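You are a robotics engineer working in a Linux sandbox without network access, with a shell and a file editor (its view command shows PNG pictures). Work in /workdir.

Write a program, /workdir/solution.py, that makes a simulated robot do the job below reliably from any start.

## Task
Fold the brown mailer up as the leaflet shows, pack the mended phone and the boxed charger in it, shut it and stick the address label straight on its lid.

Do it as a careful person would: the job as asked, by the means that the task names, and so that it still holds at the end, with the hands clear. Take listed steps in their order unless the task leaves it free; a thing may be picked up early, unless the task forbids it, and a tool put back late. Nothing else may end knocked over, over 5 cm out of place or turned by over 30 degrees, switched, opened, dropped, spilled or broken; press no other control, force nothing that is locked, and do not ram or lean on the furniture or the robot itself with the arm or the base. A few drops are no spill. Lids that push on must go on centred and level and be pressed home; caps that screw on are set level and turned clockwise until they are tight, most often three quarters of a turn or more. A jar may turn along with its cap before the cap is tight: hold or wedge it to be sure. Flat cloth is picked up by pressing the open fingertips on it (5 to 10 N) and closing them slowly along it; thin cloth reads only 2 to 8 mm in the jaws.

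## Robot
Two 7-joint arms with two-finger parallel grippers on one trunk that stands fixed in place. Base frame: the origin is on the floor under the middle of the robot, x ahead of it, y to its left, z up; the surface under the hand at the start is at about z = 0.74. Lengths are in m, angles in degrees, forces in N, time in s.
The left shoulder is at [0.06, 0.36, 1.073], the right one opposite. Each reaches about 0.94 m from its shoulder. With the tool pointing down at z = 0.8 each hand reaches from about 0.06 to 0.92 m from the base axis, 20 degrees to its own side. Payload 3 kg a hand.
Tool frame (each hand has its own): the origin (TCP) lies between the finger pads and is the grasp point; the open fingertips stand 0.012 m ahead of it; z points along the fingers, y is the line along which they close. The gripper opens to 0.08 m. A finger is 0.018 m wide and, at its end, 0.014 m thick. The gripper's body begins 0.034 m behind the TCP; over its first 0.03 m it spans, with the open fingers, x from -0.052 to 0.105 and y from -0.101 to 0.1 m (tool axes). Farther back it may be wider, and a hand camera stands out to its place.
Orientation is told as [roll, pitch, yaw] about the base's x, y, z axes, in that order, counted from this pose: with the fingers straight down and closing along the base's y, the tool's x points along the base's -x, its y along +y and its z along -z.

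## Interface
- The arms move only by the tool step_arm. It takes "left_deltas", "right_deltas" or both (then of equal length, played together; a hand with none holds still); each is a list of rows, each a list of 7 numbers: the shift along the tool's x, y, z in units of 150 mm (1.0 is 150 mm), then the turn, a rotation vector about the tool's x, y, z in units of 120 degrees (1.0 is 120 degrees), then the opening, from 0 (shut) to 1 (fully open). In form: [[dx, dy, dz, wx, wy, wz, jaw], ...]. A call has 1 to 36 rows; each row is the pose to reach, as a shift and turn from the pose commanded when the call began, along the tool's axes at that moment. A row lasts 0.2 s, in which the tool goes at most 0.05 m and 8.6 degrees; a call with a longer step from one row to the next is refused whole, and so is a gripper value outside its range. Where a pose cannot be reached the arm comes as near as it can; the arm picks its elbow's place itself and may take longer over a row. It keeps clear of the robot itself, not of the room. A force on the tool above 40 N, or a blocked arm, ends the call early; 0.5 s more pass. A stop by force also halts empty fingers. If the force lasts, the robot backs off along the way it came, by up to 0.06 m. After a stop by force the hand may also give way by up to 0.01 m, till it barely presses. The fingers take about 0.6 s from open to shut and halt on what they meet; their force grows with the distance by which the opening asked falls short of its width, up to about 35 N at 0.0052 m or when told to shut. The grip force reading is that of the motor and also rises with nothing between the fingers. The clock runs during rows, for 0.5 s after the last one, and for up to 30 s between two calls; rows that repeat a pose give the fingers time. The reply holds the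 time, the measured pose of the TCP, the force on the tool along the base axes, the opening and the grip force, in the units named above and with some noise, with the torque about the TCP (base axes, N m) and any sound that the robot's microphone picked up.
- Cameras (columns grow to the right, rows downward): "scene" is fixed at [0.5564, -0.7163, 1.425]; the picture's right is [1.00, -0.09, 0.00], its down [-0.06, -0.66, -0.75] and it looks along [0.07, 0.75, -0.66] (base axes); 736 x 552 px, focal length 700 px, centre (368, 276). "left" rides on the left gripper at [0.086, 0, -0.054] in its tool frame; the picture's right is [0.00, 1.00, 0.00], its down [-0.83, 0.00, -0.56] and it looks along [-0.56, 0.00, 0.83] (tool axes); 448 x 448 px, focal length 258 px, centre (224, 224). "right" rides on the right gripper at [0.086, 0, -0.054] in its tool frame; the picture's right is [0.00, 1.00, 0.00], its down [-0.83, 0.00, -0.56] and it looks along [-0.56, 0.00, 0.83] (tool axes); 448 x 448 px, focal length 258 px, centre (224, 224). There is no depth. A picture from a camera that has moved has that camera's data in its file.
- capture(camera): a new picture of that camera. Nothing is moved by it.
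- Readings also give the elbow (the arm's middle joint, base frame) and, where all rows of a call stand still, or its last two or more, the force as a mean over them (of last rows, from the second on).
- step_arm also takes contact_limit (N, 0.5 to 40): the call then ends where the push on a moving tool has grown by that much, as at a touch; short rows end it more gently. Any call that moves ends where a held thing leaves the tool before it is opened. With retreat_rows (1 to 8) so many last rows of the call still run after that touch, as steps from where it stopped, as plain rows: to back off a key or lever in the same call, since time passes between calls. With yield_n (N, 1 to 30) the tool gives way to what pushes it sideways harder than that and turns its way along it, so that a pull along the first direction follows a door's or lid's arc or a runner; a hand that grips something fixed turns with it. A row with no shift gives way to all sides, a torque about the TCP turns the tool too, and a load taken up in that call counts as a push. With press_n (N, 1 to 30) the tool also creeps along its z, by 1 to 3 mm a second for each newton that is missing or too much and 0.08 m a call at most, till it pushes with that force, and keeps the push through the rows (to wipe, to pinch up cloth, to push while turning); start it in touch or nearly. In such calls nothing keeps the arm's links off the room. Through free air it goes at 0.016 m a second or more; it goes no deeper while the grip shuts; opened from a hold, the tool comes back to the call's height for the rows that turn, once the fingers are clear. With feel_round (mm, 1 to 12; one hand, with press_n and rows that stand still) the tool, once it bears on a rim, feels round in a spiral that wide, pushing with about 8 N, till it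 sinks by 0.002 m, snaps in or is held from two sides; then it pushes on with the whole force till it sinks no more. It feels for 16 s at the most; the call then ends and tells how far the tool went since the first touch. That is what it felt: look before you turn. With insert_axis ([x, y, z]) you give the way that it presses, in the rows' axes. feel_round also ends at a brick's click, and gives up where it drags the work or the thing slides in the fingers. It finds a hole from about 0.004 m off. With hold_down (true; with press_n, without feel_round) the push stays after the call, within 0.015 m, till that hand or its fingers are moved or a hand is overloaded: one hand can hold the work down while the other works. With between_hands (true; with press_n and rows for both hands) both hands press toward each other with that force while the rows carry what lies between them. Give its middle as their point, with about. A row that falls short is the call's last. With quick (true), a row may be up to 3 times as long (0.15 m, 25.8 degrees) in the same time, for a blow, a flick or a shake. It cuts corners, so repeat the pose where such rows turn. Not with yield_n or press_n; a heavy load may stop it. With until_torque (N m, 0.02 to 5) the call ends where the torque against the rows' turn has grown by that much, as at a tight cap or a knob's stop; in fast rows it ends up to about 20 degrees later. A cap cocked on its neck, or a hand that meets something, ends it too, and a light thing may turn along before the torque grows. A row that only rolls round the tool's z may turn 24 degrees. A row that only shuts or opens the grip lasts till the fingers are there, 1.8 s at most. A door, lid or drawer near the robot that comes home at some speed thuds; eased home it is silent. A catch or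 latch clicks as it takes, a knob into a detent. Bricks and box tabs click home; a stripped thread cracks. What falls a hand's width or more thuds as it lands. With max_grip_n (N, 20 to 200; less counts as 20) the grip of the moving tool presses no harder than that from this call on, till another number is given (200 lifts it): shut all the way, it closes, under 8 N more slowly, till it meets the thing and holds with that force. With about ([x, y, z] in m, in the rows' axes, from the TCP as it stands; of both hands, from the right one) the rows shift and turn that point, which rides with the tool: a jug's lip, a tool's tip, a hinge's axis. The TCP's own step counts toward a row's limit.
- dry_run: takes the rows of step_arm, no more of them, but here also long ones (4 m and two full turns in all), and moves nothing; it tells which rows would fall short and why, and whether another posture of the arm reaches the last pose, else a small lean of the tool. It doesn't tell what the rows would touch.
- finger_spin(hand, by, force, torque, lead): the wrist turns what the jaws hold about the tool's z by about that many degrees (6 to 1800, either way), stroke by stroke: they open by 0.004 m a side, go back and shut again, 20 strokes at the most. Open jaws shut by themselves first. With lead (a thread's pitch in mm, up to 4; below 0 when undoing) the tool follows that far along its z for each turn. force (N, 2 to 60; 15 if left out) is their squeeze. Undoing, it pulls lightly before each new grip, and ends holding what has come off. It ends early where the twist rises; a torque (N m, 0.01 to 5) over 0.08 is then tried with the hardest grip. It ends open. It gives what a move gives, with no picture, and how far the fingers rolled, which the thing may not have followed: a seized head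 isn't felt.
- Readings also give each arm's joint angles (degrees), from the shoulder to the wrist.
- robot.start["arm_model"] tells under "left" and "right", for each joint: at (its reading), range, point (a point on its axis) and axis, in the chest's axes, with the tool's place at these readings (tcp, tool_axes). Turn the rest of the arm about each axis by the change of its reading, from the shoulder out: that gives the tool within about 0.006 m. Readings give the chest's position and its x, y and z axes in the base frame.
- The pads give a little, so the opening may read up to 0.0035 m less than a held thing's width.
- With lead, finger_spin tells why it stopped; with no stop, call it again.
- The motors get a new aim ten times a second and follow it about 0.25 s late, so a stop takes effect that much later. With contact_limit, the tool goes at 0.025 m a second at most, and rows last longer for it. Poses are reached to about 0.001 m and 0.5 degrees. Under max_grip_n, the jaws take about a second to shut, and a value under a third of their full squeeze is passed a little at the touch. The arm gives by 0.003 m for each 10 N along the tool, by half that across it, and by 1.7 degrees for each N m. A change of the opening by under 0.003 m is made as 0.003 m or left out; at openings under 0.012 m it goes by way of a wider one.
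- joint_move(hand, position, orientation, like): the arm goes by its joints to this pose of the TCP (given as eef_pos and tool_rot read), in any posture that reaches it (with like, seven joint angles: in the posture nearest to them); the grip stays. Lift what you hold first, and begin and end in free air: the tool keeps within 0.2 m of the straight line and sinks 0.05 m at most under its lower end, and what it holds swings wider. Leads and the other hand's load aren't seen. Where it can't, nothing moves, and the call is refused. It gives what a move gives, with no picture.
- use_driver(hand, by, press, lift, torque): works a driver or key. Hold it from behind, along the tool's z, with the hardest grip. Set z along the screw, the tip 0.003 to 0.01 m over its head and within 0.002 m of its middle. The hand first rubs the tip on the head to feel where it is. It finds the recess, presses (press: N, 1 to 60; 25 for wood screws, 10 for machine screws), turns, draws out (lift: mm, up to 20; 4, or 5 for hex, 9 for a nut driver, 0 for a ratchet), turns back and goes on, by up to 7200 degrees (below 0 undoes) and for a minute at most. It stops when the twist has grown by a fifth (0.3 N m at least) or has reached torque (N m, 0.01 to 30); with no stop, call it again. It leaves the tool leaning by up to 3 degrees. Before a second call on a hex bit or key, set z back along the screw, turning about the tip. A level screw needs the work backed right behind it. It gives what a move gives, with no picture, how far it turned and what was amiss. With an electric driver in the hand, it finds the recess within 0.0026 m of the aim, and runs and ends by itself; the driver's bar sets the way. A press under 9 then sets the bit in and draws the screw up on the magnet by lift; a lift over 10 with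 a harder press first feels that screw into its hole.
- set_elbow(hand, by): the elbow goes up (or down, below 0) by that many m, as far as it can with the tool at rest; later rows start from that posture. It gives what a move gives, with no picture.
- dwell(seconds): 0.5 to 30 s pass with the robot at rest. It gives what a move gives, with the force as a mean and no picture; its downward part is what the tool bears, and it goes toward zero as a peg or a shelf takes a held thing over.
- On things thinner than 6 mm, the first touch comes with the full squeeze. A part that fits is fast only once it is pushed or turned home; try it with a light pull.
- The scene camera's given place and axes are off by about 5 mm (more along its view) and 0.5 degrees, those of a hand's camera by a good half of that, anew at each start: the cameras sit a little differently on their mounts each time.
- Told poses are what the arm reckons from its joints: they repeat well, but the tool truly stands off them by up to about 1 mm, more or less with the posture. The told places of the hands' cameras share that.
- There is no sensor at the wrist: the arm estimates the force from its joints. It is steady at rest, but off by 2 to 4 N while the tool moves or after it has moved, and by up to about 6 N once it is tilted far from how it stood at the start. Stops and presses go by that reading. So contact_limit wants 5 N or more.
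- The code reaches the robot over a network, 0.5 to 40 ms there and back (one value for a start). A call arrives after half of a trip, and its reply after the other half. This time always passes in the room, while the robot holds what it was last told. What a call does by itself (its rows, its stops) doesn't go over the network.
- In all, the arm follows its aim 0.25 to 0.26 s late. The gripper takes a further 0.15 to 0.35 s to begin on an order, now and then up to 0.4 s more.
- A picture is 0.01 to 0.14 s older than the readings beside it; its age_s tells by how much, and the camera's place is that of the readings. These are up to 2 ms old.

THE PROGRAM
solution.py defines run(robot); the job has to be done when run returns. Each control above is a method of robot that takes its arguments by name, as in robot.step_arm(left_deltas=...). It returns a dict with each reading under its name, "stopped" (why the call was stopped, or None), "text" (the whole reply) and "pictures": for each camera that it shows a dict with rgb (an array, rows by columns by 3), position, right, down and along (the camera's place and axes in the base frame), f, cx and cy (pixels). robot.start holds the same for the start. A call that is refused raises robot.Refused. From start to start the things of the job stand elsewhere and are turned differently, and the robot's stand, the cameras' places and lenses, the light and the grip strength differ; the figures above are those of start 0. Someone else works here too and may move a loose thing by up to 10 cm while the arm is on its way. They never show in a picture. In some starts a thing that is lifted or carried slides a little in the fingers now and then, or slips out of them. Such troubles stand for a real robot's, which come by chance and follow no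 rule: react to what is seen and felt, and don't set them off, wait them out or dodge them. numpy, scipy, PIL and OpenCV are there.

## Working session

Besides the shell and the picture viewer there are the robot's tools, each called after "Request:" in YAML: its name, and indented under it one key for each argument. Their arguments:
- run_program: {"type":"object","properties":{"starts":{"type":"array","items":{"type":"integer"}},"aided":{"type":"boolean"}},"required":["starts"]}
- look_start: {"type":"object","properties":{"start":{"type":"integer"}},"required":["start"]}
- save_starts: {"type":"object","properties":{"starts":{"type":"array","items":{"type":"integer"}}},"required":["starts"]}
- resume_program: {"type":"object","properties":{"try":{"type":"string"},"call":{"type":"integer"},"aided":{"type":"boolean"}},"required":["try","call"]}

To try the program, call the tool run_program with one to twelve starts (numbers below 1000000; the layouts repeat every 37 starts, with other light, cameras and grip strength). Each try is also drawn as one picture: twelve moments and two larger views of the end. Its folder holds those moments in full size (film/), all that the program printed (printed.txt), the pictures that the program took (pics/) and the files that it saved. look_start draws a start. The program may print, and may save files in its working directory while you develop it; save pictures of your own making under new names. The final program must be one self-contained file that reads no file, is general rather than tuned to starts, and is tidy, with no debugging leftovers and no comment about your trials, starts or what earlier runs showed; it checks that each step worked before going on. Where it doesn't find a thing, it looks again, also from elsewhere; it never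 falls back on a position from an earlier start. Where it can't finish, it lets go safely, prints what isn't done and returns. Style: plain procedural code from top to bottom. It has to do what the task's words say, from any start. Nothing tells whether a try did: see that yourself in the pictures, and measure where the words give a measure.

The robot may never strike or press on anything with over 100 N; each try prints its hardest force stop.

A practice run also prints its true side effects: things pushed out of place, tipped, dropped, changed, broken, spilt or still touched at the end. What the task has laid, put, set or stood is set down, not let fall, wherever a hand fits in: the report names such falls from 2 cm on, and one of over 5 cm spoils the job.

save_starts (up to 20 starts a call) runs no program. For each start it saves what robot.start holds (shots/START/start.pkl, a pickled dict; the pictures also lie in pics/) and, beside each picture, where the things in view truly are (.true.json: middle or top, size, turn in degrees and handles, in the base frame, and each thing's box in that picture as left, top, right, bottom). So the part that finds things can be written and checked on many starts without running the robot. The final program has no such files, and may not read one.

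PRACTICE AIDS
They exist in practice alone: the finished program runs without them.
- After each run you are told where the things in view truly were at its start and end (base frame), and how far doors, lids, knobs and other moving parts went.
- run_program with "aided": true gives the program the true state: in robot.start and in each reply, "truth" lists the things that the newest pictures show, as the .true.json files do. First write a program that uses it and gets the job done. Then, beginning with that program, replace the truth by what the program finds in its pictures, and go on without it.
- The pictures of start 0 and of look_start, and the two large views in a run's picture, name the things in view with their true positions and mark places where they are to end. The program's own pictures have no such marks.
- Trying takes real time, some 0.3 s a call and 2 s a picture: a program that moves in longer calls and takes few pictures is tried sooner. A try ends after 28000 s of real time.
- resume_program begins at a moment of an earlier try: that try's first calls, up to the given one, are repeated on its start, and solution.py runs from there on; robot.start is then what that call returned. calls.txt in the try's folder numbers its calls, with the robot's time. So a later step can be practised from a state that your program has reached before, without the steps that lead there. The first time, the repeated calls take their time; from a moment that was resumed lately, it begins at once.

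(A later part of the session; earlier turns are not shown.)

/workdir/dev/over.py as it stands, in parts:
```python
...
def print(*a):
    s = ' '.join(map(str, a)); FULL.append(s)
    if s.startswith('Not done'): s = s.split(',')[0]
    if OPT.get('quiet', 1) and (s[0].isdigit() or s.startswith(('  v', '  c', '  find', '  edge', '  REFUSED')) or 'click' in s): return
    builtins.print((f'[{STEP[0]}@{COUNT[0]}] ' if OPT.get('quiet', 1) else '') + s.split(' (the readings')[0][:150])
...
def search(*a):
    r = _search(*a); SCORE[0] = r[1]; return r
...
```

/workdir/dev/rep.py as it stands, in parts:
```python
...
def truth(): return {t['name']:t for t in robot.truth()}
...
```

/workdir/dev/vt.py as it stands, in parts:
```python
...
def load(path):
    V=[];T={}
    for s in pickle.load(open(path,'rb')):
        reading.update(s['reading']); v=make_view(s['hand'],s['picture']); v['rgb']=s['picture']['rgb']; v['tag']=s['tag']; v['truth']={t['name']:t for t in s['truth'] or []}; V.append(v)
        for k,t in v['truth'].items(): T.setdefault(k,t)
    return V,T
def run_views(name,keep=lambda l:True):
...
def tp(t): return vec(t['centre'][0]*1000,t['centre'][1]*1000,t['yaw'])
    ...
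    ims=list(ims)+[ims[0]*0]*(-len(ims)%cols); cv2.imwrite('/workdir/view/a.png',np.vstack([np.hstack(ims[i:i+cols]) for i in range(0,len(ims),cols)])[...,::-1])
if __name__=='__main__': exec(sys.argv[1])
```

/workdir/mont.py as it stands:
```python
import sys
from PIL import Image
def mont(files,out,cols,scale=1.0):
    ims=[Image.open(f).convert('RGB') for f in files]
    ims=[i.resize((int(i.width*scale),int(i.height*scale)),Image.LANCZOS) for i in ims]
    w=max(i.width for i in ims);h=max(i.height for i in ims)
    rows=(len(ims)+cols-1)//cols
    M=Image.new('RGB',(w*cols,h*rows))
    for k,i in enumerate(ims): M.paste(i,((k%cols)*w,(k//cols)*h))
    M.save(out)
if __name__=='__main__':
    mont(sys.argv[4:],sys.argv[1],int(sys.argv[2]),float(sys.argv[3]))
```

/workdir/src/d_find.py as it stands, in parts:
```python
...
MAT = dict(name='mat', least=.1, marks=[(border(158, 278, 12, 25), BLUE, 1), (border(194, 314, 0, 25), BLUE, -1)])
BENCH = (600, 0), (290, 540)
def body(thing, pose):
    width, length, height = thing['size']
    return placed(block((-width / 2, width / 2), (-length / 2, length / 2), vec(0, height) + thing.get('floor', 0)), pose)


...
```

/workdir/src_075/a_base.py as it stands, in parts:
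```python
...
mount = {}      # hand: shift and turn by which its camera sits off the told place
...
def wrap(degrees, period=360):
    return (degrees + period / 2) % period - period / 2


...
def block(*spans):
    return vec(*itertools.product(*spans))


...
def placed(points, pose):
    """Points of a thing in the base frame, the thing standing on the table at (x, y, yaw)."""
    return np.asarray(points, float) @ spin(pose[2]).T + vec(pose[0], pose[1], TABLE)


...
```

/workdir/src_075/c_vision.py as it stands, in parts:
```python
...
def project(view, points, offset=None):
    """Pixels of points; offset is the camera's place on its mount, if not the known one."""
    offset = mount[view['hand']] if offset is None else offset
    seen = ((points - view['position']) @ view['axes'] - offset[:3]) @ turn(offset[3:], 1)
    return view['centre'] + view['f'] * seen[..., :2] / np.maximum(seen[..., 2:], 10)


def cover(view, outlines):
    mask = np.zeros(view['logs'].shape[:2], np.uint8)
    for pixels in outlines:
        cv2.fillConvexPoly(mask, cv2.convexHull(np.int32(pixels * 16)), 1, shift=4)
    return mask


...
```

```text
truly, at the start (base frame, m): brown mailer middle [0.613, -0.18, 0.741], turned -72.0 degrees; mended phone middle [0.529, 0.141, 0.748], turned -110.0 degrees; brown mailer inside top [0.617, -0.179, 0.743], turned -72.0 degrees; boxed charger middle [0.673, 0.165, 0.749], turned 78.0 degrees; address label middle [0.497, -0.459, 0.815], turned -59.0 degrees; label feeder middle [0.535, -0.436, 0.777], turned -59.0 degrees; keypad middle [0.665, 0.27, 0.756], turned -90.0 degrees; earpiece middle [0.585, 0.27, 0.754], turned -90.0 degrees; brown mailer right front ear middle [0.573, -0.309, 0.741], turned to -0.0 degrees (shut 90.0, open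 0.0); brown mailer left inner wall middle [0.555, -0.005, 0.741], turned to -0.0 degrees (shut 90.0, open 0.0); brown mailer right outer wall middle [0.651, -0.294, 0.741], turned to -0.0 degrees (shut 90.0, open 0.0); brown mailer right wall top middle [0.661, -0.324, 0.741], turned to -0.0 degrees (shut 90.0, open 0.0); brown mailer right inner wall middle [0.671, -0.354, 0.741], turned to -0.0 degrees (shut 90.0, open 0.0); display module middle [0.51, 0.27, 0.754], turned 90.0 degrees; brown mailer left wall top middle [0.565, -0.035, 0.741], turned to -0.0 degrees (shut 90.0, open 0.0); brown mailer left back ear middle [0.653, -0.051, 0.741], turned to 0.0 degrees (shut 90.0, open 0.0)
truly, at the end (base frame, m): brown mailer middle [0.532, -0.029, 0.793], turned -84.0 degrees; mended phone middle [0.538, 0.307, 0.759], turned -97.0 degrees; brown mailer inside top [0.534, -0.029, 0.789], turned -84.0 degrees; boxed charger middle [0.671, 0.303, 0.763], turned 80.0 degrees; address label middle [0.497, -0.459, 0.815], turned -59.0 degrees; label feeder middle [0.535, -0.436, 0.777], turned -59.0 degrees; display module middle [0.51, 0.271, 0.757], turned 90.0 degrees; keypad middle [0.664, 0.27, 0.756], turned -90.0 degrees; main board middle [0.53, 0.365, 0.754], turned -90.0 degrees; parts rest middle [0.61, 0.315, 0.746], turned -90.0 degrees; brown mailer right outer wall middle [0.57, -0.117, 0.794], turned to 89.5 degrees (shut 90.0, open 0.0); brown mailer right inner wall middle [0.571, -0.11, 0.794], turned to 92.2 degrees (shut 90.0, open 0.0); front shell middle [0.685, 0.362, 0.75], turned -90.0 degrees; brown mailer left wall top middle [0.569, 0.101, 0.794], turned to 30.0 degrees (shut 90.0, open 0.0); brown mailer left front ear middle [0.55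, 0.061, 0.823], turned to 88.8 degrees (shut 90.0, open 0.0); brown mailer front wall middle [0.56, -0.027, 0.846], turned to 88.9 degrees (shut 90.0, open 0.0)
truly, parts that move: brown mailer right front ear turns from 90 (shut) to 0 (open) degrees: -0 at the start, -78.8 to 172 on the way, 89.4 at the end; brown mailer left inner wall turns from 90 (shut) to 0 (open) degrees: -0 at the start, -0.1 to 155 on the way, 89.3 at the end; brown mailer right outer wall turns from 90 (shut) to 0 (open) degrees: -0 at the start, -0.3 to 90.5 on the way, 89.5 at the end; brown mailer right wall top turns from 90 (shut) to 0 (open) degrees: -0 at the start, -0.1 to 89.7 on the way, 87.1 at the end; brown mailer right inner wall turns from 90 (shut) to 0 (open) degrees: -0 at the start, -0 to 155 on the way, 92.2 at the end; brown mailer left wall top turns from 90 (shut) to 0 (open) degrees: -0 at the start, -0 to 60.5 on the way, 30 at the end; brown mailer left back ear turns from 90 (shut) to 0 (open) degrees: 0 at the start, 0 to 172 on the way, 87.8 at the end; brown mailer front wall turns from 90 (shut) to 0 (open) degrees: 0 at the start, 0 to 163.3 on the way, 88.9 at the end
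[0@20]   NOT FOUND mat [610. 315. -90.] 0.1
[1@55]   NOT FOUND charger [671. 303.  80.] 0.52
[1@59]   NOT FOUND charger [671. 303.  80.] 0.51
[1@63]   NOT FOUND charger [671. 303.  80.] 0.51
[1@63] Could not make room: the charger is nowhere to be seen
[1@77]   NOT FOUND charger [671. 303.  80.] 0.5
[1@81]   NOT FOUND charger [671. 303.  80.] 0.5
[1@85]   NOT FOUND charger [671. 303.  80.] 0.5
[1@85] Could not make room: the charger is nowhere to be seen
[6@197]   STOP@197 l tcp[-41,122,17] F[-0,1,1] q[-13,70,47,85,-40,35,-46]
[6@197]   STOP@197 r tcp[29,-20,40] F[-0,0,6] q[-29,66,64,110,-74,59,-23]
[6@200] Could not fold the front wall: stopped in row 10 (left hand): the force on the tool passed its limit at 40 N
[15@472]   STOP@472 l tcp[-90,-11,29] F[-1,-2,0] q[-24,66,59,104,-70,56,74]
[15@472]   STOP@472 r tcp[134,-23,73] F[2,1,4] q[-47,60,64,122,-97,43,72]
[15@475] Could not lock the left side: stopped in row 1 (right hand): the force on the tool passed its limit at 40 N
[15@491] Could not lock the left side: the mailer is not seen
[15@501] Could not lock the left side: the mailer is not seen
[15@502]    T rowa=90 riwa=92 lwto=30 lfea=89 fwa=89
[15@504] Not done: lock the left side
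[15@504] real 1062 s

start 80: the program ran to its end; ended at 724 s after 399 calls; force stops 1, the hardest at 40 N; side effects: parcel label feed is still touched; parcel left side is still touched; picture: runs/077_start80/film.png
truly, at the start (base frame, m): brown mailer middle [0.663, -0.154, 0.741], turned -21.0 degrees; mended phone middle [0.591, 0.156, 0.748], turned -174.0 degrees; brown mailer inside top [0.664, -0.151, 0.743], turned -21.0 degrees; boxed charger middle [0.694, 0.2, 0.749], turned 155.0 degrees; address label middle [0.57, -0.37, 0.815], turned -98.0 degrees; label feeder middle [0.615, -0.376, 0.777], turned -98.0 degrees; brown mailer front wall middle [0.634, -0.229, 0.741], turned to 0.0 degrees (shut 90.0, open 0.0); brown mailer left front ear middle [0.532, -0.188, 0.741], turned to -0.0 degrees (shut 90.0, open 0.0); brown mailer right front ear middle [0.736, -0.268, 0.741], turned to -0.0 degrees (shut 90.0, open 0.0); brown mailer left outer wall middle [0.551, -0.111, 0.741], turned to -0.0 degrees (shut 90.0, open 0.0); brown mailer left wall top middle [0.521, -0.099, 0.741], turned to -0.0 degrees (shut 90.0, open 0.0); display module middle [0.56, 0.32, 0.754], turned 90.0 degrees; brown mailer left lid wing middle [0.627, 0.031, 0.741], turned to 0.0 degrees (shut 90.0, open 0.0); brown mailer right outer wall middle [0.775, -0.198, 0.741], turned to -0.0 degrees (shut 90.0, open 0.0); brown mailer left inner wall middle [0.492, -0.087, 0.741], turned to -0.0 degrees (shut 90.0, open 0.0); earpiece middle [0.635, 0.32, 0.754], turned -90.0 degrees
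truly, at the end (base frame, m): brown mailer middle [0.644, -0.003, 0.741], turned -97.0 degrees; mended phone middle [0.793, 0.214, 0.748], turned -130.0 degrees; brown mailer inside top [0.648, -0.003, 0.743], turned -97.0 degrees; boxed charger middle [0.506, 0.24, 0.749], turned -80.0 degrees; address label middle [0.57, -0.37, 0.815], turned -98.0 degrees; brown mailer left outer wall middle [0.659, 0.116, 0.741], turned to -0.0 degrees (shut 90.0, open 0.0); brown mailer left wall top middle [0.663, 0.148, 0.741], turned to 0.4 degrees (shut 90.0, open 0.0); brown mailer left front ear middle [0.623, 0.086, 0.771], turned to 94.2 degrees (shut 90.0, open 0.0); brown mailer right inner wall middle [0.62, -0.185, 0.743], turned to -0.1 degrees (shut 90.0, open 0.0); brown mailer left inner wall middle [0.667, 0.18, 0.742], turned to -0.1 degrees (shut 90.0, open 0.0); brown mailer left back ear middle [0.708, 0.078, 0.777], turned to 88.0 degrees (shut 90.0, open 0.0); brown mailer right wall top middle [0.624, -0.154, 0.742], turned to 0.9 degrees (shut 90.0, open 0.0); brown mailer right outer wall middle [0.629, -0.122, 0.742], turned to 0.4 degrees (shut 90.0, open 0.0); brown mailer front wall middle [0.59, 0.004, 0.77], turned to 83.7 degrees (shut 90.0, open 0.0); brown mailer back wall middle [0.714, -0.012, 0.763], turned to 48.7 degrees (shut 90.0, open 0.0); brown mailer right front ear middle [0.601, -0.084, 0.771], turned to 93.6 degrees (shut 90.0, open 0.0)
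truly, parts that move: brown mailer front wall turns from 90 (shut) to 0 (open) degrees: 0 at the start, 0 to 163.3 on the way, 83.7 at the end; brown mailer left front ear turns from 90 (shut) to 0 (open) degrees: -0 at the start, -78.8 to 172 on the way, 94.2 at the end; brown mailer right front ear turns from 90 (shut) to 0 (open) degrees: -0 at the start, -78.8 to 172 on the way, 93.6 at the end; brown mailer left outer wall turns from 90 (shut) to 0 (open) degrees: -0 at the start, -0.1 to 0.9 on the way, -0 at the end; brown mailer left wall top turns from 90 (shut) to 0 (open) degrees: -0 at the start, -0 to 0.5 on the way, 0.4 at the end; brown mailer left lid wing turns from 90 (shut) to 0 (open) degrees: 0 at the start, 0 to 1.4 on the way, 1.2 at the end; brown mailer right outer wall turns from 90 (shut) to 0 (open) degrees: -0 at the start, -0.1 to 0.8 on the way, 0.4 at the end; brown mailer left inner wall turns from 90 (shut) to 0 (open) degrees: -0 at the start, -0.1 to -0 on the way, -0.1 at the end
[1@43] Could not make room: the charger is not in the fingers
[6@185]   STOP@185 l tcp[-42,122,18] F[-0,-0,2] q[-5,70,40,74,-21,46,-78]
[6@185]   STOP@185 r tcp[28,-21,38] F[-1,-2,6] q[-20,66,61,106,-71,58,-1]
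[6@188] Could not fold the front wall: stopped in row 13 (left hand): the force on the tool passed its limit at 40 N
[6@190]   @190 right hand out of reach, approached as far as the arm can: row 1 (row 1: the arm would meet the other arm; short by 0.004 m and 0.0 degrees)
[10@300] Could not fold the right inner wall: something lies beside the mailer
[10@332] Could not fold the right inner wall: something lies beside the mailer
[10@364] Could not fold the right inner wall: something lies beside the mailer
[10@396] Could not fold the right inner wall: something lies beside the mailer
[10@397]    T lfea=94 lbea=88 fwa=84 bwa=49
[10@399] Not done: fold the right inner wall
[10@399] real 795 s

start 89: the program ran to its end; ended at 413 s after 181 calls; force stops 0; side effects: none; picture: runs/077_start89/film.png
truly, at the start (base frame, m): brown mailer middle [0.491, 0.018, 0.741], turned -120.0 degrees; mended phone middle [0.665, 0.236, 0.748], turned -82.0 degrees; brown mailer inside top [0.495, 0.016, 0.743], turned -120.0 degrees; boxed charger middle [0.434, 0.243, 0.749], turned 53.0 degrees; address label middle [0.542, -0.293, 0.815], turned -92.0 degrees; label feeder middle [0.587, -0.294, 0.777], turned -92.0 degrees; brown mailer right lid wing middle [0.579, -0.149, 0.741], turned to 0.0 degrees (shut 90.0, open 0.0); brown mailer tuck flap middle [0.694, -0.1, 0.741], turned to -0.0 degrees (shut 90.0, open 0.0); brown mailer lid middle [0.629, -0.062, 0.741], turned to -0.0 degrees (shut 90.0, open 0.0); leaflet middle [0.875, -0.119, 0.873], turned -87.0 degrees; brown mailer right back ear middle [0.504, -0.117, 0.741], turned to 0.0 degrees (shut 90.0, open 0.0); brown mailer back wall middle [0.561, -0.023, 0.741], turned to -0.0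 degrees (shut 90.0, open 0.0); brown mailer left inner wall middle [0.584, 0.177, 0.741], turned to -0.0 degrees (shut 90.0, open 0.0); brown mailer left wall top middle [0.568, 0.15, 0.741], turned to -0.0 degrees (shut 90.0, open 0.0); keypad middle [0.565, 0.37, 0.756], turned -90.0 degrees; brown mailer left outer wall middle [0.552, 0.122, 0.741], turned to -0.0 degrees (shut 90.0, open 0.0)
truly, at the end (base frame, m): brown mailer middle [0.491, 0.018, 0.741], turned -120.0 degrees; mended phone middle [0.665, 0.236, 0.748], turned -82.0 degrees; brown mailer inside top [0.495, 0.016, 0.743], turned -120.0 degrees; boxed charger middle [0.434, 0.243, 0.749], turned 53.0 degrees; address label middle [0.542, -0.293, 0.815], turned -92.0 degrees; label feeder middle [0.587, -0.294, 0.777], turned -92.0 degrees; keypad middle [0.565, 0.37, 0.756], turned -90.0 degrees; front shell middle [0.585, 0.462, 0.75], turned -90.0 degrees; leaflet middle [0.823, 0.58, 0.873], turned -90.0 degrees; earpiece middle [0.485, 0.37, 0.754], turned -90.0 degrees; parts rest middle [0.51, 0.415, 0.746], turned -90.0 degrees; brown mailer left inner wall middle [0.584, 0.177, 0.741], turned to -0.0 degrees (shut 90.0, open 0.0); display module middle [0.41, 0.37, 0.754], turned 90.0 degrees; main board middle [0.43, 0.465, 0.754], turned -90.0 degrees; brown mailer right lid wing middle [0.579, -0.149, 0.741], turned to 0.0 degrees (shut 90.0, open 0.0); brown mailer left wall top middle [0.568, 0.15, 0.741], turned to -0.0 degrees (shut 90.0, open 0.0)
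truly, parts that move: brown mailer right lid wing turns from 90 (shut) to 0 (open) degrees: 0 at the start, 0 to 0 on the way, 0 at the end; brown mailer tuck flap turns from 90 (shut) to 0 (open) degrees: -0 at the start, -0 to -0 on the way, -0 at the end; brown mailer lid turns from 90 (shut) to 0 (open) degrees: -0 at the start, -0 to -0 on the way, -0 at the end; brown mailer right back ear turns from 90 (shut) to 0 (open) degrees: 0 at the start, 0 to 0 on the way, 0 at the end; brown mailer back wall turns from 90 (shut) to 0 (open) degrees: -0 at the start, -0 to -0 on the way, -0 at the end; brown mailer left inner wall turns from 90 (shut) to 0 (open) degrees: -0 at the start, -0 to -0 on the way, -0 at the end; brown mailer left wall top turns from 90 (shut) to 0 (open) degrees: -0 at the start, -0 to -0 on the way, -0 at the end; brown mailer left outer wall turns from 90 (shut) to 0 (open) degrees: -0 at the start, -0 to -0 on the way, -0 at the end
[0@20]   NOT FOUND charger [434. 243.  53.] 0.46
[0@24]   NOT FOUND charger [434. 243.  53.] 0.5
[0@28]   NOT FOUND charger [434. 243.  53.] 0.51
[0@28] Could not find the things: the charger is nowhere to be seen
[0@50]   NOT FOUND charger [434. 243.  53.] 0.46
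[0@54]   NOT FOUND charger [434. 243.  53.] 0.5
[0@58]   NOT FOUND charger [434. 243.  53.] 0.5
[0@58] Could not find the things: the charger is nowhere to be seen
[0@80]   NOT FOUND charger [434. 243.  53.] 0.46
[0@84]   NOT FOUND charger [434. 243.  53.] 0.5
[0@88]   NOT FOUND charger [434. 243.  53.] 0.5
[0@88] Could not find the things: the charger is nowhere to be seen
[0@110]   NOT FOUND charger [434. 243.  53.] 0.46
[0@114]   NOT FOUND charger [434. 243.  53.] 0.5
[0@118]   NOT FOUND charger [434. 243.  53.] 0.51
[0@118] Could not find the things: the charger is nowhere to be seen
[0@140]   NOT FOUND charger [434. 243.  53.] 0.46
[0@144]   NOT FOUND charger [434. 243.  53.] 0.5
[0@148]   NOT FOUND charger [434. 243.  53.] 0.5
[0@148] Could not find the things: the charger is nowhere to be seen
[0@170]   NOT FOUND charger [434. 243.  53.] 0.46
[0@174]   NOT FOUND charger [434. 243.  53.] 0.5
[0@178]   NOT FOUND charger [434. 243.  53.] 0.5
[0@178] Could not find the things: the charger is nowhere to be seen
[0@179]    T 
[0@181] Not done: find the things
[0@181] real 576 s

start 91: the program ran to its end; ended at 1244 s after 684 calls; force stops 0; side effects: none; picture: runs/077_start91/film.png
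truly, at the start (base frame, m): brown mailer middle [0.6, -0.088, 0.742], turned 37.0 degrees; mended phone middle [0.447, 0.191, 0.748], turned 84.0 degrees; brown mailer inside top [0.598, -0.085, 0.743], turned 37.0 degrees; boxed charger middle [0.698, 0.139, 0.749], turned 164.0 degrees; address label middle [0.57, -0.398, 0.815], turned -98.0 degrees; brown mailer tuck flap middle [0.459, 0.099, 0.742], turned to -0.0 degrees (shut 90.0, open 0.0); brown mailer right lid wing middle [0.584, 0.1, 0.742], turned to 0.0 degrees (shut 90.0, open 0.0); brown mailer lid middle [0.504, 0.039, 0.742], turned to 0.0 degrees (shut 90.0, open 0.0); brown mailer back wall middle [0.551, -0.024, 0.741], turned to 0.0 degrees (shut 90.0, open 0.0); brown mailer right back ear middle [0.64, 0.041, 0.741], turned to 0.0 degrees (shut 90.0, open 0.0); earpiece middle [0.535, 0.32, 0.754], turned -90.0 degrees; brown mailer left lid wing middle [0.423, -0.021, 0.742], turned to 0.0 degrees (shut 90.0, open 0.0); label feeder middle [0.615, -0.404, 0.777], turned -98.0 degrees; display module middle [0.46, 0.32, 0.754], turned 90.0 degrees; keypad middle [0.615, 0.32, 0.756], turned -90.0 degrees; brown mailer left front ear middle [0.56, -0.217, 0.742], turned to -0.0 degrees (shut 90.0, open 0.0)
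truly, at the end (base frame, m): address label middle [0.522, -0.05, 0.799], turned -91.0 degrees; brown mailer left wall top middle [0.528, 0.06, 0.8], turned to 85.6 degrees (shut 90.0, open 0.0); brown mailer right wall top middle [0.524, -0.115, 0.8], turned to 85.8 degrees (shut 90.0, open 0.0); brown mailer left lid wing middle [0.529, 0.05, 0.776], turned to 95.4 degrees (shut 90.0, open 0.0); brown mailer right lid wing middle [0.525, -0.105, 0.776], turned to 96.0 degrees (shut 90.0, open 0.0); brown mailer left outer wall middle [0.528, 0.064, 0.771], turned to 89.5 degrees (shut 90.0, open 0.0); brown mailer left inner wall middle [0.528, 0.057, 0.772], turned to 93.6 degrees (shut 90.0, open 0.0); brown mailer right outer wall middle [0.524, -0.118, 0.771], turned to 89.5 degrees (shut 90.0, open 0.0); brown mailer right inner wall middle [0.524, -0.111, 0.772], turned to 93.5 degrees (shut 90.0, open 0.0); brown mailer lid middle [0.526, -0.027, 0.797], turned to 91.5 degrees (shut 90.0, open 0.0); brown mailer front wall middle [0.474, -0.026, 0.77], turned to 89.3 degrees (shut 90.0, open 0.0); brown mailer tuck flap middle [0.477, -0.026, 0.769], turned to 88.1 degrees (shut 90.0, open 0.0); brown mailer back wall middle [0.577, -0.028, 0.771], turned to 91.2 degrees (shut 90.0, open 0.0); display module middle [0.46, 0.32, 0.754], turned 90.0 degrees; keypad middle [0.615, 0.32, 0.756], turned -90.0 degrees; label feeder middle [0.614, -0.404, 0.777], turned -98.0 degrees
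truly, parts that move: brown mailer tuck flap turns from 90 (shut) to 0 (open) degrees: -0 at the start, -4.5 to 125.7 on the way, 88.1 at the end; brown mailer right lid wing turns from 90 (shut) to 0 (open) degrees: 0 at the start, -3.1 to 172 on the way, 96 at the end; brown mailer lid turns from 90 (shut) to 0 (open) degrees: 0 at the start, -105.1 to 91.5 on the way, 91.5 at the end; brown mailer back wall turns from 90 (shut) to 0 (open) degrees: 0 at the start, -0.2 to 92.8 on the way, 91.2 at the end; brown mailer right back ear turns from 90 (shut) to 0 (open) degrees: 0 at the start, 0 to 172 on the way, 89.5 at the end; brown mailer left lid wing turns from 90 (shut) to 0 (open) degrees: 0 at the start, 0 to 172 on the way, 95.4 at the end; brown mailer left front ear turns from 90 (shut) to 0 (open) degrees: -0 at the start, -78.3 to 172 on the way, 89.4 at the end; brown mailer left inner wall turns from 90 (shut) to 0 (open) degrees: 0 at the start, 0 to 154.8 on the way, 93.6 at the end
[1@39] Could not make room: a finger met something beside the charger
[24@684] The mailer is folded, packed, shut and labelled.
[24@684] real 1379 s

start 98: the program ran to its end; ended at 1213 s after 654 calls; force stops 0; side effects: none; picture: runs/077_start98/film.png
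truly, at the start (base frame, m): brown mailer middle [0.636, -0.082, 0.741], turned 29.0 degrees; mended phone middle [0.566, 0.243, 0.748], turned -115.0 degrees; brown mailer inside top [0.635, -0.079, 0.743], turned 29.0 degrees; boxed charger middle [0.696, 0.248, 0.749], turned -21.0 degrees; address label middle [0.687, -0.35, 0.815], turned -71.0 degrees; brown mailer left front ear middle [0.58, -0.205, 0.741], turned to -0.0 degrees (shut 90.0, open 0.0); brown mailer tuck flap middle [0.521, 0.122, 0.741], turned to -0.0 degrees (shut 90.0, open 0.0); brown mailer left wall top middle [0.504, -0.157, 0.741], turned to -0.0 degrees (shut 90.0, open 0.0); brown mailer left outer wall middle [0.532, -0.141, 0.741], turned to -0.0 degrees (shut 90.0, open 0.0); brown mailer left inner wall middle [0.476, -0.173, 0.741], turned to -0.0 degrees (shut 90.0, open 0.0); brown mailer lid middle [0.558, 0.056, 0.741], turned to -0.0 degrees (shut 90.0, open 0.0); label feeder middle [0.729, -0.335, 0.777], turned -71.0 degrees; brown mailer front wall middle [0.676, -0.152, 0.741], turned to 0.0 degrees (shut 90.0, open 0.0); brown mailer right lid wing middle [0.646, 0.106, 0.741], turned to 0.0 degrees (shut 90.0, open 0.0); brown mailer left lid wing middle [0.47, 0.007, 0.741], turned to 0.0 degrees (shut 90.0, open 0.0); brown mailer left back ear middle [0.502, -0.068, 0.741], turned to 0.0 degrees (shut 90.0, open 0.0)
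truly, at the end (base frame, m): address label middle [0.609, -0.015, 0.799], turned -88.0 degrees; brown mailer left wall top middle [0.609, 0.095, 0.8], turned to 86.5 degrees (shut 90.0, open 0.0); brown mailer right wall top middle [0.616, -0.08, 0.8], turned to 85.2 degrees (shut 90.0, open 0.0); brown mailer left lid wing middle [0.61, 0.084, 0.776], turned to 96.3 degrees (shut 90.0, open 0.0); brown mailer right lid wing middle [0.617, -0.07, 0.776], turned to 95.6 degrees (shut 90.0, open 0.0); brown mailer left outer wall middle [0.608, 0.098, 0.771], turned to 89.5 degrees (shut 90.0, open 0.0); brown mailer left inner wall middle [0.609, 0.091, 0.772], turned to 92.8 degrees (shut 90.0, open 0.0); brown mailer right outer wall middle [0.616, -0.084, 0.771], turned to 89.5 degrees (shut 90.0, open 0.0); brown mailer right inner wall middle [0.616, -0.077, 0.772], turned to 94.1 degrees (shut 90.0, open 0.0); brown mailer lid middle [0.613, 0.007, 0.797], turned to 91.5 degrees (shut 90.0, open 0.0); brown mailer front wall middle [0.56, 0.005, 0.77], turned to 89.3 degrees (shut 90.0, open 0.0); brown mailer tuck flap middle [0.563, 0.005, 0.769], turned to 88.0 degrees (shut 90.0, open 0.0); brown mailer back wall middle [0.663, 0.009, 0.771], turned to 91.2 degrees (shut 90.0, open 0.0); label feeder middle [0.729, -0.335, 0.777], turned -71.0 degrees; display module middle [0.56, 0.37, 0.754], turned 90.0 degrees; keypad middle [0.715, 0.37, 0.756], turned -90.0 degrees
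truly, parts that move: brown mailer left front ear turns from 90 (shut) to 0 (open) degrees: -0 at the start, -78.8 to 172 on the way, 89.4 at the end; brown mailer tuck flap turns from 90 (shut) to 0 (open) degrees: -0 at the start, -1.9 to 125.8 on the way, 88 at the end; brown mailer left wall top turns from 90 (shut) to 0 (open) degrees: -0 at the start, -0 to 90.1 on the way, 86.5 at the end; brown mailer left outer wall turns from 90 (shut) to 0 (open) degrees: -0 at the start, -0.2 to 90.6 on the way, 89.5 at the end; brown mailer left inner wall turns from 90 (shut) to 0 (open) degrees: -0 at the start, -0 to 154.6 on the way, 92.8 at the end; brown mailer lid turns from 90 (shut) to 0 (open) degrees: -0 at the start, -105 to 91.5 on the way, 91.5 at the end; brown mailer front wall turns from 90 (shut) to 0 (open) degrees: 0 at the start, 0 to 163.4 on the way, 89.3 at the end; brown mailer right lid wing turns from 90 (shut) to 0 (open) degrees: 0 at the start, -1.4 to 172 on the way, 95.6 at the end
[24@654] The mailer is folded, packed, shut and labelled.
[24@654] real 1351 s

start 108: the program ran to its end; ended at 1179 s after 641 calls; force stops 0; side effects: none; picture: runs/077_start108/film.png
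truly, at the start (base frame, m): brown mailer middle [0.583, 0.034, 0.741], turned -90.0 degrees; mended phone middle [0.657, 0.289, 0.748], turned -148.0 degrees; brown mailer inside top [0.587, 0.034, 0.743], turned -90.0 degrees; boxed charger middle [0.833, 0.226, 0.749], turned 32.0 degrees; address label middle [0.734, -0.276, 0.815], turned -120.0 degrees; brown mailer right front ear middle [0.504, -0.076, 0.741], turned to -0.0 degrees (shut 90.0, open 0.0); brown mailer right wall top middle [0.583, -0.119, 0.741], turned to -0.0 degrees (shut 90.0, open 0.0); brown mailer right inner wall middle [0.583, -0.15, 0.741], turned to -0.0 degrees (shut 90.0, open 0.0); brown mailer right outer wall middle [0.583, -0.086, 0.741], turned to -0.0 degrees (shut 90.0, open 0.0); brown mailer right back ear middle [0.662, -0.076, 0.741], turned to 0.0 degrees (shut 90.0, open 0.0); brown mailer left inner wall middle [0.582, 0.218, 0.741], turned to 0.0 degrees (shut 90.0, open 0.0); brown mailer front wall middle [0.502, 0.034, 0.741], turned to -0.0 degrees (shut 90.0, open 0.0); brown mailer left wall top middle [0.582, 0.186, 0.741], turned to 0.0 degrees (shut 90.0, open 0.0); brown mailer left outer wall middle [0.582, 0.154, 0.741], turned to -0.0 degrees (shut 90.0, open 0.0); brown mailer left back ear middle [0.661, 0.144, 0.741], turned to 0.0 degrees (shut 90.0, open 0.0); display module middle [0.61, 0.42, 0.754], turned 90.0 degrees
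truly, at the end (base frame, m): address label middle [0.658, 0.042, 0.799], turned -89.0 degrees; brown mailer right wall top middle [0.663, -0.022, 0.8], turned to 83.5 degrees (shut 90.0, open 0.0); brown mailer left wall top middle [0.659, 0.153, 0.8], turned to 86.1 degrees (shut 90.0, open 0.0); brown mailer right lid wing middle [0.664, -0.011, 0.776], turned to 96.3 degrees (shut 90.0, open 0.0); brown mailer left lid wing middle [0.66, 0.143, 0.776], turned to 95.6 degrees (shut 90.0, open 0.0); brown mailer right inner wall middle [0.663, -0.018, 0.772], turned to 95.7 degrees (shut 90.0, open 0.0); brown mailer right outer wall middle [0.663, -0.025, 0.771], turned to 89.6 degrees (shut 90.0, open 0.0); brown mailer left outer wall middle [0.659, 0.157, 0.771], turned to 89.5 degrees (shut 90.0, open 0.0); brown mailer left inner wall middle [0.659, 0.15, 0.772], turned to 93.1 degrees (shut 90.0, open 0.0); brown mailer lid middle [0.662, 0.066, 0.797], turned to 91.5 degrees (shut 90.0, open 0.0); brown mailer front wall middle [0.609, 0.064, 0.77], turned to 89.3 degrees (shut 90.0, open 0.0); brown mailer tuck flap middle [0.612, 0.064, 0.769], turned to 88.0 degrees (shut 90.0, open 0.0); brown mailer back wall middle [0.712, 0.067, 0.771], turned to 91.2 degrees (shut 90.0, open 0.0); display module middle [0.61, 0.42, 0.754], turned 90.0 degrees; label feeder middle [0.774, -0.298, 0.777], turned -120.0 degrees; keypad middle [0.765, 0.42, 0.756], turned -90.0 degrees
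truly, parts that move: brown mailer right front ear turns from 90 (shut) to 0 (open) degrees: -0 at the start, -76.5 to 172 on the way, 89.4 at the end; brown mailer right wall top turns from 90 (shut) to 0 (open) degrees: -0 at the start, -0 to 89 on the way, 83.5 at the end; brown mailer right inner wall turns from 90 (shut) to 0 (open) degrees: -0 at the start, -0 to 154.9 on the way, 95.7 at the end; brown mailer right outer wall turns from 90 (shut) to 0 (open) degrees: -0 at the start, -0.2 to 91 on the way, 89.6 at the end; brown mailer right back ear turns from 90 (shut) to 0 (open) degrees: 0 at the start, 0 to 172 on the way, 89.5 at the end; brown mailer left inner wall turns from 90 (shut) to 0 (open) degrees: 0 at the start, -0.1 to 154.5 on the way, 93.1 at the end; brown mailer front wall turns from 90 (shut) to 0 (open) degrees: -0 at the start, -0 to 162.7 on the way, 89.3 at the end; brown mailer left wall top turns from 90 (shut) to 0 (open) degrees: 0 at the start, 0 to 89.1 on the way, 86.1 at the end
[24@641] The mailer is folded, packed, shut and labelled.
[24@641] real 1306 s

start 83: the program ran to its end; ended at 1172 s after 643 calls; force stops 0; side effects: none; picture: runs/077_start83/film.png
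truly, at the start (base frame, m): brown mailer middle [0.587, -0.108, 0.741], turned -101.0 degrees; mended phone middle [0.55, 0.21, 0.748], turned -123.0 degrees; brown mailer inside top [0.591, -0.109, 0.743], turned -101.0 degrees; boxed charger middle [0.791, 0.109, 0.749], turned 11.0 degrees; address label middle [0.599, -0.434, 0.815], turned -67.0 degrees; brown mailer right front ear middle [0.488, -0.2, 0.741], turned to -0.0 degrees (shut 90.0, open 0.0); brown mailer right wall top middle [0.557, -0.257, 0.741], turned to -0.0 degrees (shut 90.0, open 0.0); brown mailer right outer wall middle [0.563, -0.226, 0.741], turned to -0.0 degrees (shut 90.0, open 0.0); brown mailer right inner wall middle [0.551, -0.288, 0.741], turned to -0.0 degrees (shut 90.0, open 0.0); brown mailer left inner wall middle [0.624, 0.072, 0.741], turned to -0.0 degrees (shut 90.0, open 0.0); brown mailer right back ear middle [0.643, -0.232, 0.741], turned to 0.0 degrees (shut 90.0, open 0.0); brown mailer front wall middle [0.509, -0.092, 0.741], turned to 0.0 degrees (shut 90.0, open 0.0); brown mailer left wall top middle [0.618, 0.041, 0.741], turned to -0.0 degrees (shut 90.0, open 0.0); keypad middle [0.715, 0.32, 0.756], turned -90.0 degrees; earpiece middle [0.635, 0.32, 0.754], turned -90.0 degrees; label feeder middle [0.641, -0.416, 0.777], turned -67.0 degrees
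truly, at the end (base frame, m): address label middle [0.6, -0.02, 0.799], turned -88.0 degrees; brown mailer right wall top middle [0.605, -0.086, 0.8], turned to 86.5 degrees (shut 90.0, open 0.0); brown mailer left wall top middle [0.601, 0.09, 0.8], turned to 87.2 degrees (shut 90.0, open 0.0); brown mailer right lid wing middle [0.606, -0.075, 0.776], turned to 96.1 degrees (shut 90.0, open 0.0); brown mailer left lid wing middle [0.602, 0.08, 0.776], turned to 95.1 degrees (shut 90.0, open 0.0); brown mailer right outer wall middle [0.606, -0.089, 0.771], turned to 89.5 degrees (shut 90.0, open 0.0); brown mailer left outer wall middle [0.601, 0.093, 0.771], turned to 89.5 degrees (shut 90.0, open 0.0); brown mailer right inner wall middle [0.605, -0.082, 0.772], turned to 92.8 degrees (shut 90.0, open 0.0); brown mailer left inner wall middle [0.601, 0.086, 0.772], turned to 92.1 degrees (shut 90.0, open 0.0); brown mailer lid middle [0.603, 0.002, 0.797], turned to 91.5 degrees (shut 90.0, open 0.0); brown mailer front wall middle [0.551, 0.001, 0.77], turned to 89.3 degrees (shut 90.0, open 0.0); brown mailer tuck flap middle [0.554, 0.001, 0.769], turned to 88.1 degrees (shut 90.0, open 0.0); brown mailer back wall middle [0.654, 0.003, 0.771], turned to 91.2 degrees (shut 90.0, open 0.0); display module middle [0.56, 0.32, 0.754], turned 90.0 degrees; earpiece middle [0.635, 0.32, 0.754], turned -90.0 degrees; keypad middle [0.715, 0.32, 0.756], turned -90.0 degrees
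truly, parts that move: brown mailer right front ear turns from 90 (shut) to 0 (open) degrees: -0 at the start, -77.9 to 172 on the way, 89.4 at the end; brown mailer right wall top turns from 90 (shut) to 0 (open) degrees: -0 at the start, -0 to 90.6 on the way, 86.5 at the end; brown mailer right outer wall turns from 90 (shut) to 0 (open) degrees: -0 at the start, -0.2 to 90.6 on the way, 89.5 at the end; brown mailer right inner wall turns from 90 (shut) to 0 (open) degrees: -0 at the start, -0 to 154.7 on the way, 92.8 at the end; brown mailer left inner wall turns from 90 (shut) to 0 (open) degrees: -0 at the start, -0 to 154.7 on the way, 92.1 at the end; brown mailer right back ear turns from 90 (shut) to 0 (open) degrees: 0 at the start, 0 to 172 on the way, 89.5 at the end; brown mailer front wall turns from 90 (shut) to 0 (open) degrees: 0 at the start, 0 to 162.9 on the way, 89.3 at the end; brown mailer left wall top turns from 90 (shut) to 0 (open) degrees: -0 at the start, -0 to 90 on the way, 87.2 at the end
[24@643] The mailer is folded, packed, shut and labelled.
[24@643] real 1313 s
```

```bash
cd /workdir; ls runs/077_start89/pics | head -14; sed -n 1,40p dev/vt.py; python3 mont.py view/a.png 4 0.7 $(ls runs/077_start89/pics/*left.png | sed -n '1p;4p;5p;6p') $(ls runs/077_start96/pics/*left.png | sed -n '4p;5p') $(ls runs/077_start102/pics/*.png | sed -n '4p;6p')
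```

```text
000_left.json
000_left.png
000_right.json
000_right.png
000_scene.json
000_scene.png
004_left.json
004_left.png
005_right.json
005_right.png
007_left.json
007_left.png
010_left.json
010_left.png
"""offline vision tests"""
import pickle,sys,time,glob
for f in ('a_base','b_motion','c_vision','d_find','e_look'): exec(compile(open(f'/workdir/src/{f}.py').read(),f,'exec'))
np.set_printoptions(precision=2,suppress=True,linewidth=200)
def measured(hand):
    return np.array(reading[NAME[hand] + '_eef_pos']) * 1000, Rotation.from_euler('xyz', reading[NAME[hand] + '_tool_rot'], degrees=True).as_matrix() @ DOWN
def gap(hand): return reading[NAME[hand] + '_finger_gap'] * 1000
for h in NAME: mount[h]=np.zeros(6)
def load(path):
    V=[];T={}
    for s in pickle.load(open(path,'rb')):
        reading.update(s['reading']); v=make_view(s['hand'],s['picture']); v['rgb']=s['picture']['rgb']; v['tag']=s['tag']; v['truth']={t['name']:t for t in s['truth'] or []}; V.append(v)
        for k,t in v['truth'].items(): T.setdefault(k,t)
    return V,T
def run_views(name,keep=lambda l:True):
    import json
    d=glob.glob(f'/workdir/runs/{name}')[0]; L=pickle.load(open(d+'/log.pkl','rb'))[1]; V=[]
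    F=[f for f in sorted(glob.glob(d+'/pics/*.png'),key=lambda f:int(f.split('/')[-1].split('_')[0])) if '/000_' not in f]
    if len(F)>len(L):
        k=[i for i,f in enumerate(F) if 'scene' in f][:(len(F)-len(L))//3]; F=[f for i,f in enumerate(F) if not any(0<=i-j<3 for j in k)]
    F=[f for f in F if 'scene' not in f]
    for l,f in zip([l for l in L if l['cam']!='scene'],F):
        assert l['cam'] in f,(l['cam'],f)
        if not keep(l): continue
        p=json.load(open(f[:-3]+'json')); p['rgb']=cv2.imread(f)[...,::-1].copy(); reading.update(l['reading'])
        v=make_view(LEFT if l['cam']=='left' else RIGHT,p); v.update(rgb=p['rgb'],log=l,truth={t['name']:t for t in l['truth'] or []}); V.append(v)
    return V
def restore(v):
    l=v['log']; mount.update(l['mount']); bend.clear(); bend.update(l['bend']); locked.clear(); locked.update(l['locked']); reading.update(l['reading'])
    if l['frame'] is not None: set_frame(l['frame'])
def start_views(n):
    sys.path.insert(0,'/workdir/dev'); from maps import things
    S=pickle.load(open(f'/workdir/shots/{n}/start.pkl','rb')); reading.update(S); V=[make_view(h,S['pictures'][NAME[h]]) for h in NAME]
    for v in V: v['rgb']=S['pictures'][NAME[v['hand']]]['rgb']
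    return V,things(n)
def tp(t): return vec(t['centre'][0]*1000,t['centre'][1]*1000,t['yaw'])
def draw(v,outl,k=1,col=(0,255,255)):
    im=cv2.resize(v['rgb'],None,fx=k,fy=k,interpolation=cv2.INTER_CUBIC); hd=cv2.resize(v['hidden'],None,fx=k,fy=k)>0; im[hd]=im[hd]*.6+(80,0,0)
    for o in outl: cv2.polylines(im,[cv2.convexHull(np.int32(((o+.5)*k-.5)*16))],1,col,1,cv2.LINE_AA,4)
    return im
```

View /workdir/view/a.png

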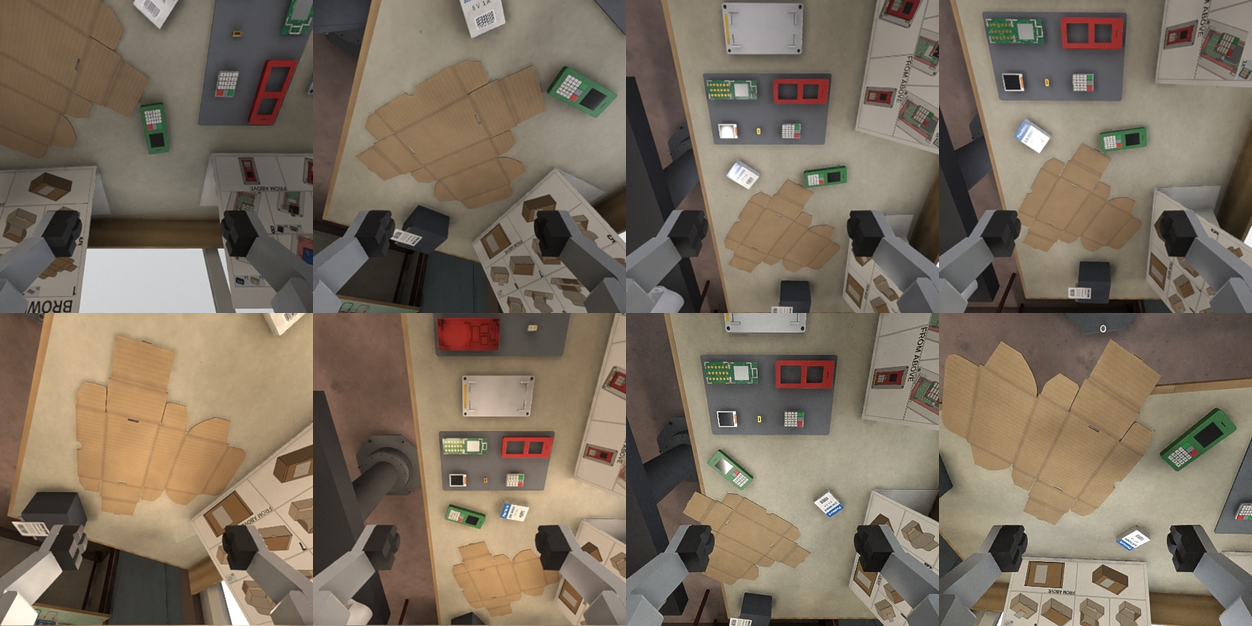

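```bash
cd /workdir && cat > dev/t_det.py <<'EOF'
exec(open('/workdir/dev/vt.py').read())
import os
from multiprocessing import Pool
TN={'phone': 'mended phone', 'charger': 'boxed charger', 'label': 'address label', 'mat': 'parts rest'}
def grab(name):
    try:
        V=run_views(name,lambda l:l['step']==0)
    except Exception as e: return None
    if len(V)<10 or not V[0]['truth']: return None
    k=[i for i,v in enumerate(V) if abs(v['position'][2]-1190)<8 and abs(v['position'][0]-540)<8]
    if not k: return None
    W=V[k[0]:k[0]+4]; T={}
    for v in V: T.update({n:tp(t) for n,t in v['truth'].items() if n in TN.values()})
    return name,[{a:b for a,b in v.items() if a not in('log','truth')} for v in W],T,W[0]['log']['mount']
def scores(views,thing,truth,marks=None):
    marks=[(p+(0,0,thing.get('floor',0)),c,w) for p,c,w in marks or thing['marks']]
    pose,s=search(views,marks,*BENCH,8,np.arange(0,360,15))
    ok=np.linalg.norm(pose[:2]-truth[:2])<(20 if thing is MAT else 10) and abs(wrap(pose[2]-truth[2],180))<12
    # best false: hide the thing
    W=[]
    for v in views:
        w=dict(v); solid=body(thing,truth) if 'size' in thing else placed(block((-85,85),(-145,145),(0,14)),truth)
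        w['hidden']=v['hidden']|cover(v,[project(v,solid)]); W.append(w)
    p2,f=search(W,marks,*BENCH,8,np.arange(0,360,15))
    return ok,s,f,p2
if __name__=='__main__':
    names=[os.path.basename(d) for d in sorted(glob.glob('/workdir/runs/0[67][0-9]_start*')) if os.path.basename(d)>='065']
    with Pool(8) as P: D=[r for r in P.map(grab,names) if r]
    D=list({r[0].split('start')[1]:r for r in D}.values())
    pickle.dump(D,open('/workdir/dev/det.pkl','wb')); print(len(D))
EOF
nproc; time python3 dev/t_det.py; cat > dev/t_det2.py <<'EOF'
exec(open('/workdir/dev/t_det.py').read().split("if __name__")[0])
cv2.setNumThreads(1)
D=pickle.load(open('/workdir/dev/det.pkl','rb'))
def one(a):
    i,thing,marks=a; name,V,T,m=D[i]; mount.update(m); thing=globals()[thing]
    t=T.get(TN[thing['name']])
    return None if t is None else (name.split('start')[1],*scores(V,thing,t,marks))
def report(thing,marks=None,tag=''):
    with Pool(os.cpu_count()) as P: R=[r for r in P.map(one,[(i,thing,marks) for i in range(len(D))]) if r]
    print(thing,tag,'n',len(R),'wrong',[r[0] for r in R if not r[1]],'true low',[(r[0],round(r[2],2)) for r in sorted(R,key=lambda r:r[2])[:5]],'med %.2f'%np.median([r[2] for r in R]),'false high',[(r[0],round(r[3],2),*r[4][:2].astype(int).tolist()) for r in sorted(R,key=lambda r:-r[3])[:3]],'min ratio %.2f'%min(r[2]/r[3] for r in R),flush=True)
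if __name__=='__main__':
    for t in ('PHONE','CHARGER','LABEL','MAT'): report(t)
EOF
time python3 dev/t_det2.py
```

```text
2Traceback (most recent call last):
  File "/workdir/dev/t_det.py", line 1, in <module>
    exec(open('/workdir/dev/vt.py').read())
    ~~~~^^^^^^^^^^^^^^^^^^^^^^^^^^^^^^^^^^^
  File "<string>", line 43, in <module>
IndexError: list index out of range

real	0m0.410s
user	0m0.505s
sys	0m0.049s
Traceback (most recent call last):
  File "/workdir/dev/t_det2.py", line 1, in <module>
    exec(open('/workdir/dev/t_det.py').read().split("if __name__")[0])
    ~~~~^^^^^^^^^^^^^^^^^^^^^^^^^^^^^^^^^^^^^^^^^^^^^^^^^^^^^^^^^^^^^^
  File "<string>", line 1, in <module>
  File "<string>", line 43, in <module>
IndexError: list index out of range

real	0m0.352s
user	0m0.512s
sys	0m0.040s
```

```bash
cd /workdir && sed -i "s|^exec(open('/workdir/dev/vt.py').read())|exec('\\\\n'.join(open('/workdir/dev/vt.py').read().split('\\\\n')[:40]))|" dev/t_det.py && head -1 dev/t_det.py && time python3 dev/t_det.py && time python3 dev/t_det2.py
```

```text
exec('\n'.join(open('/workdir/dev/vt.py').read().split('\n')[:40]))
55
PHONE  n 55 wrong [] true low [('102', np.float64(0.23)), ('91', np.float64(0.25)), ('56', np.float64(0.26)), ('35', np.float64(0.26)), ('93', np.float64(0.26))] med 0.33 false high [('26', np.float64(0.19), 580, 514), ('34', np.float64(0.18), 626, 514), ('108', np.float64(0.17), 626, 520)] min ratio 1.78
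Still running in the background as job /tmp/bash_jobs.1000/4f90b2d875e2 (pid 14135).
real	0m7.345s
user	0m9.887s
sys	0m3.153s
```

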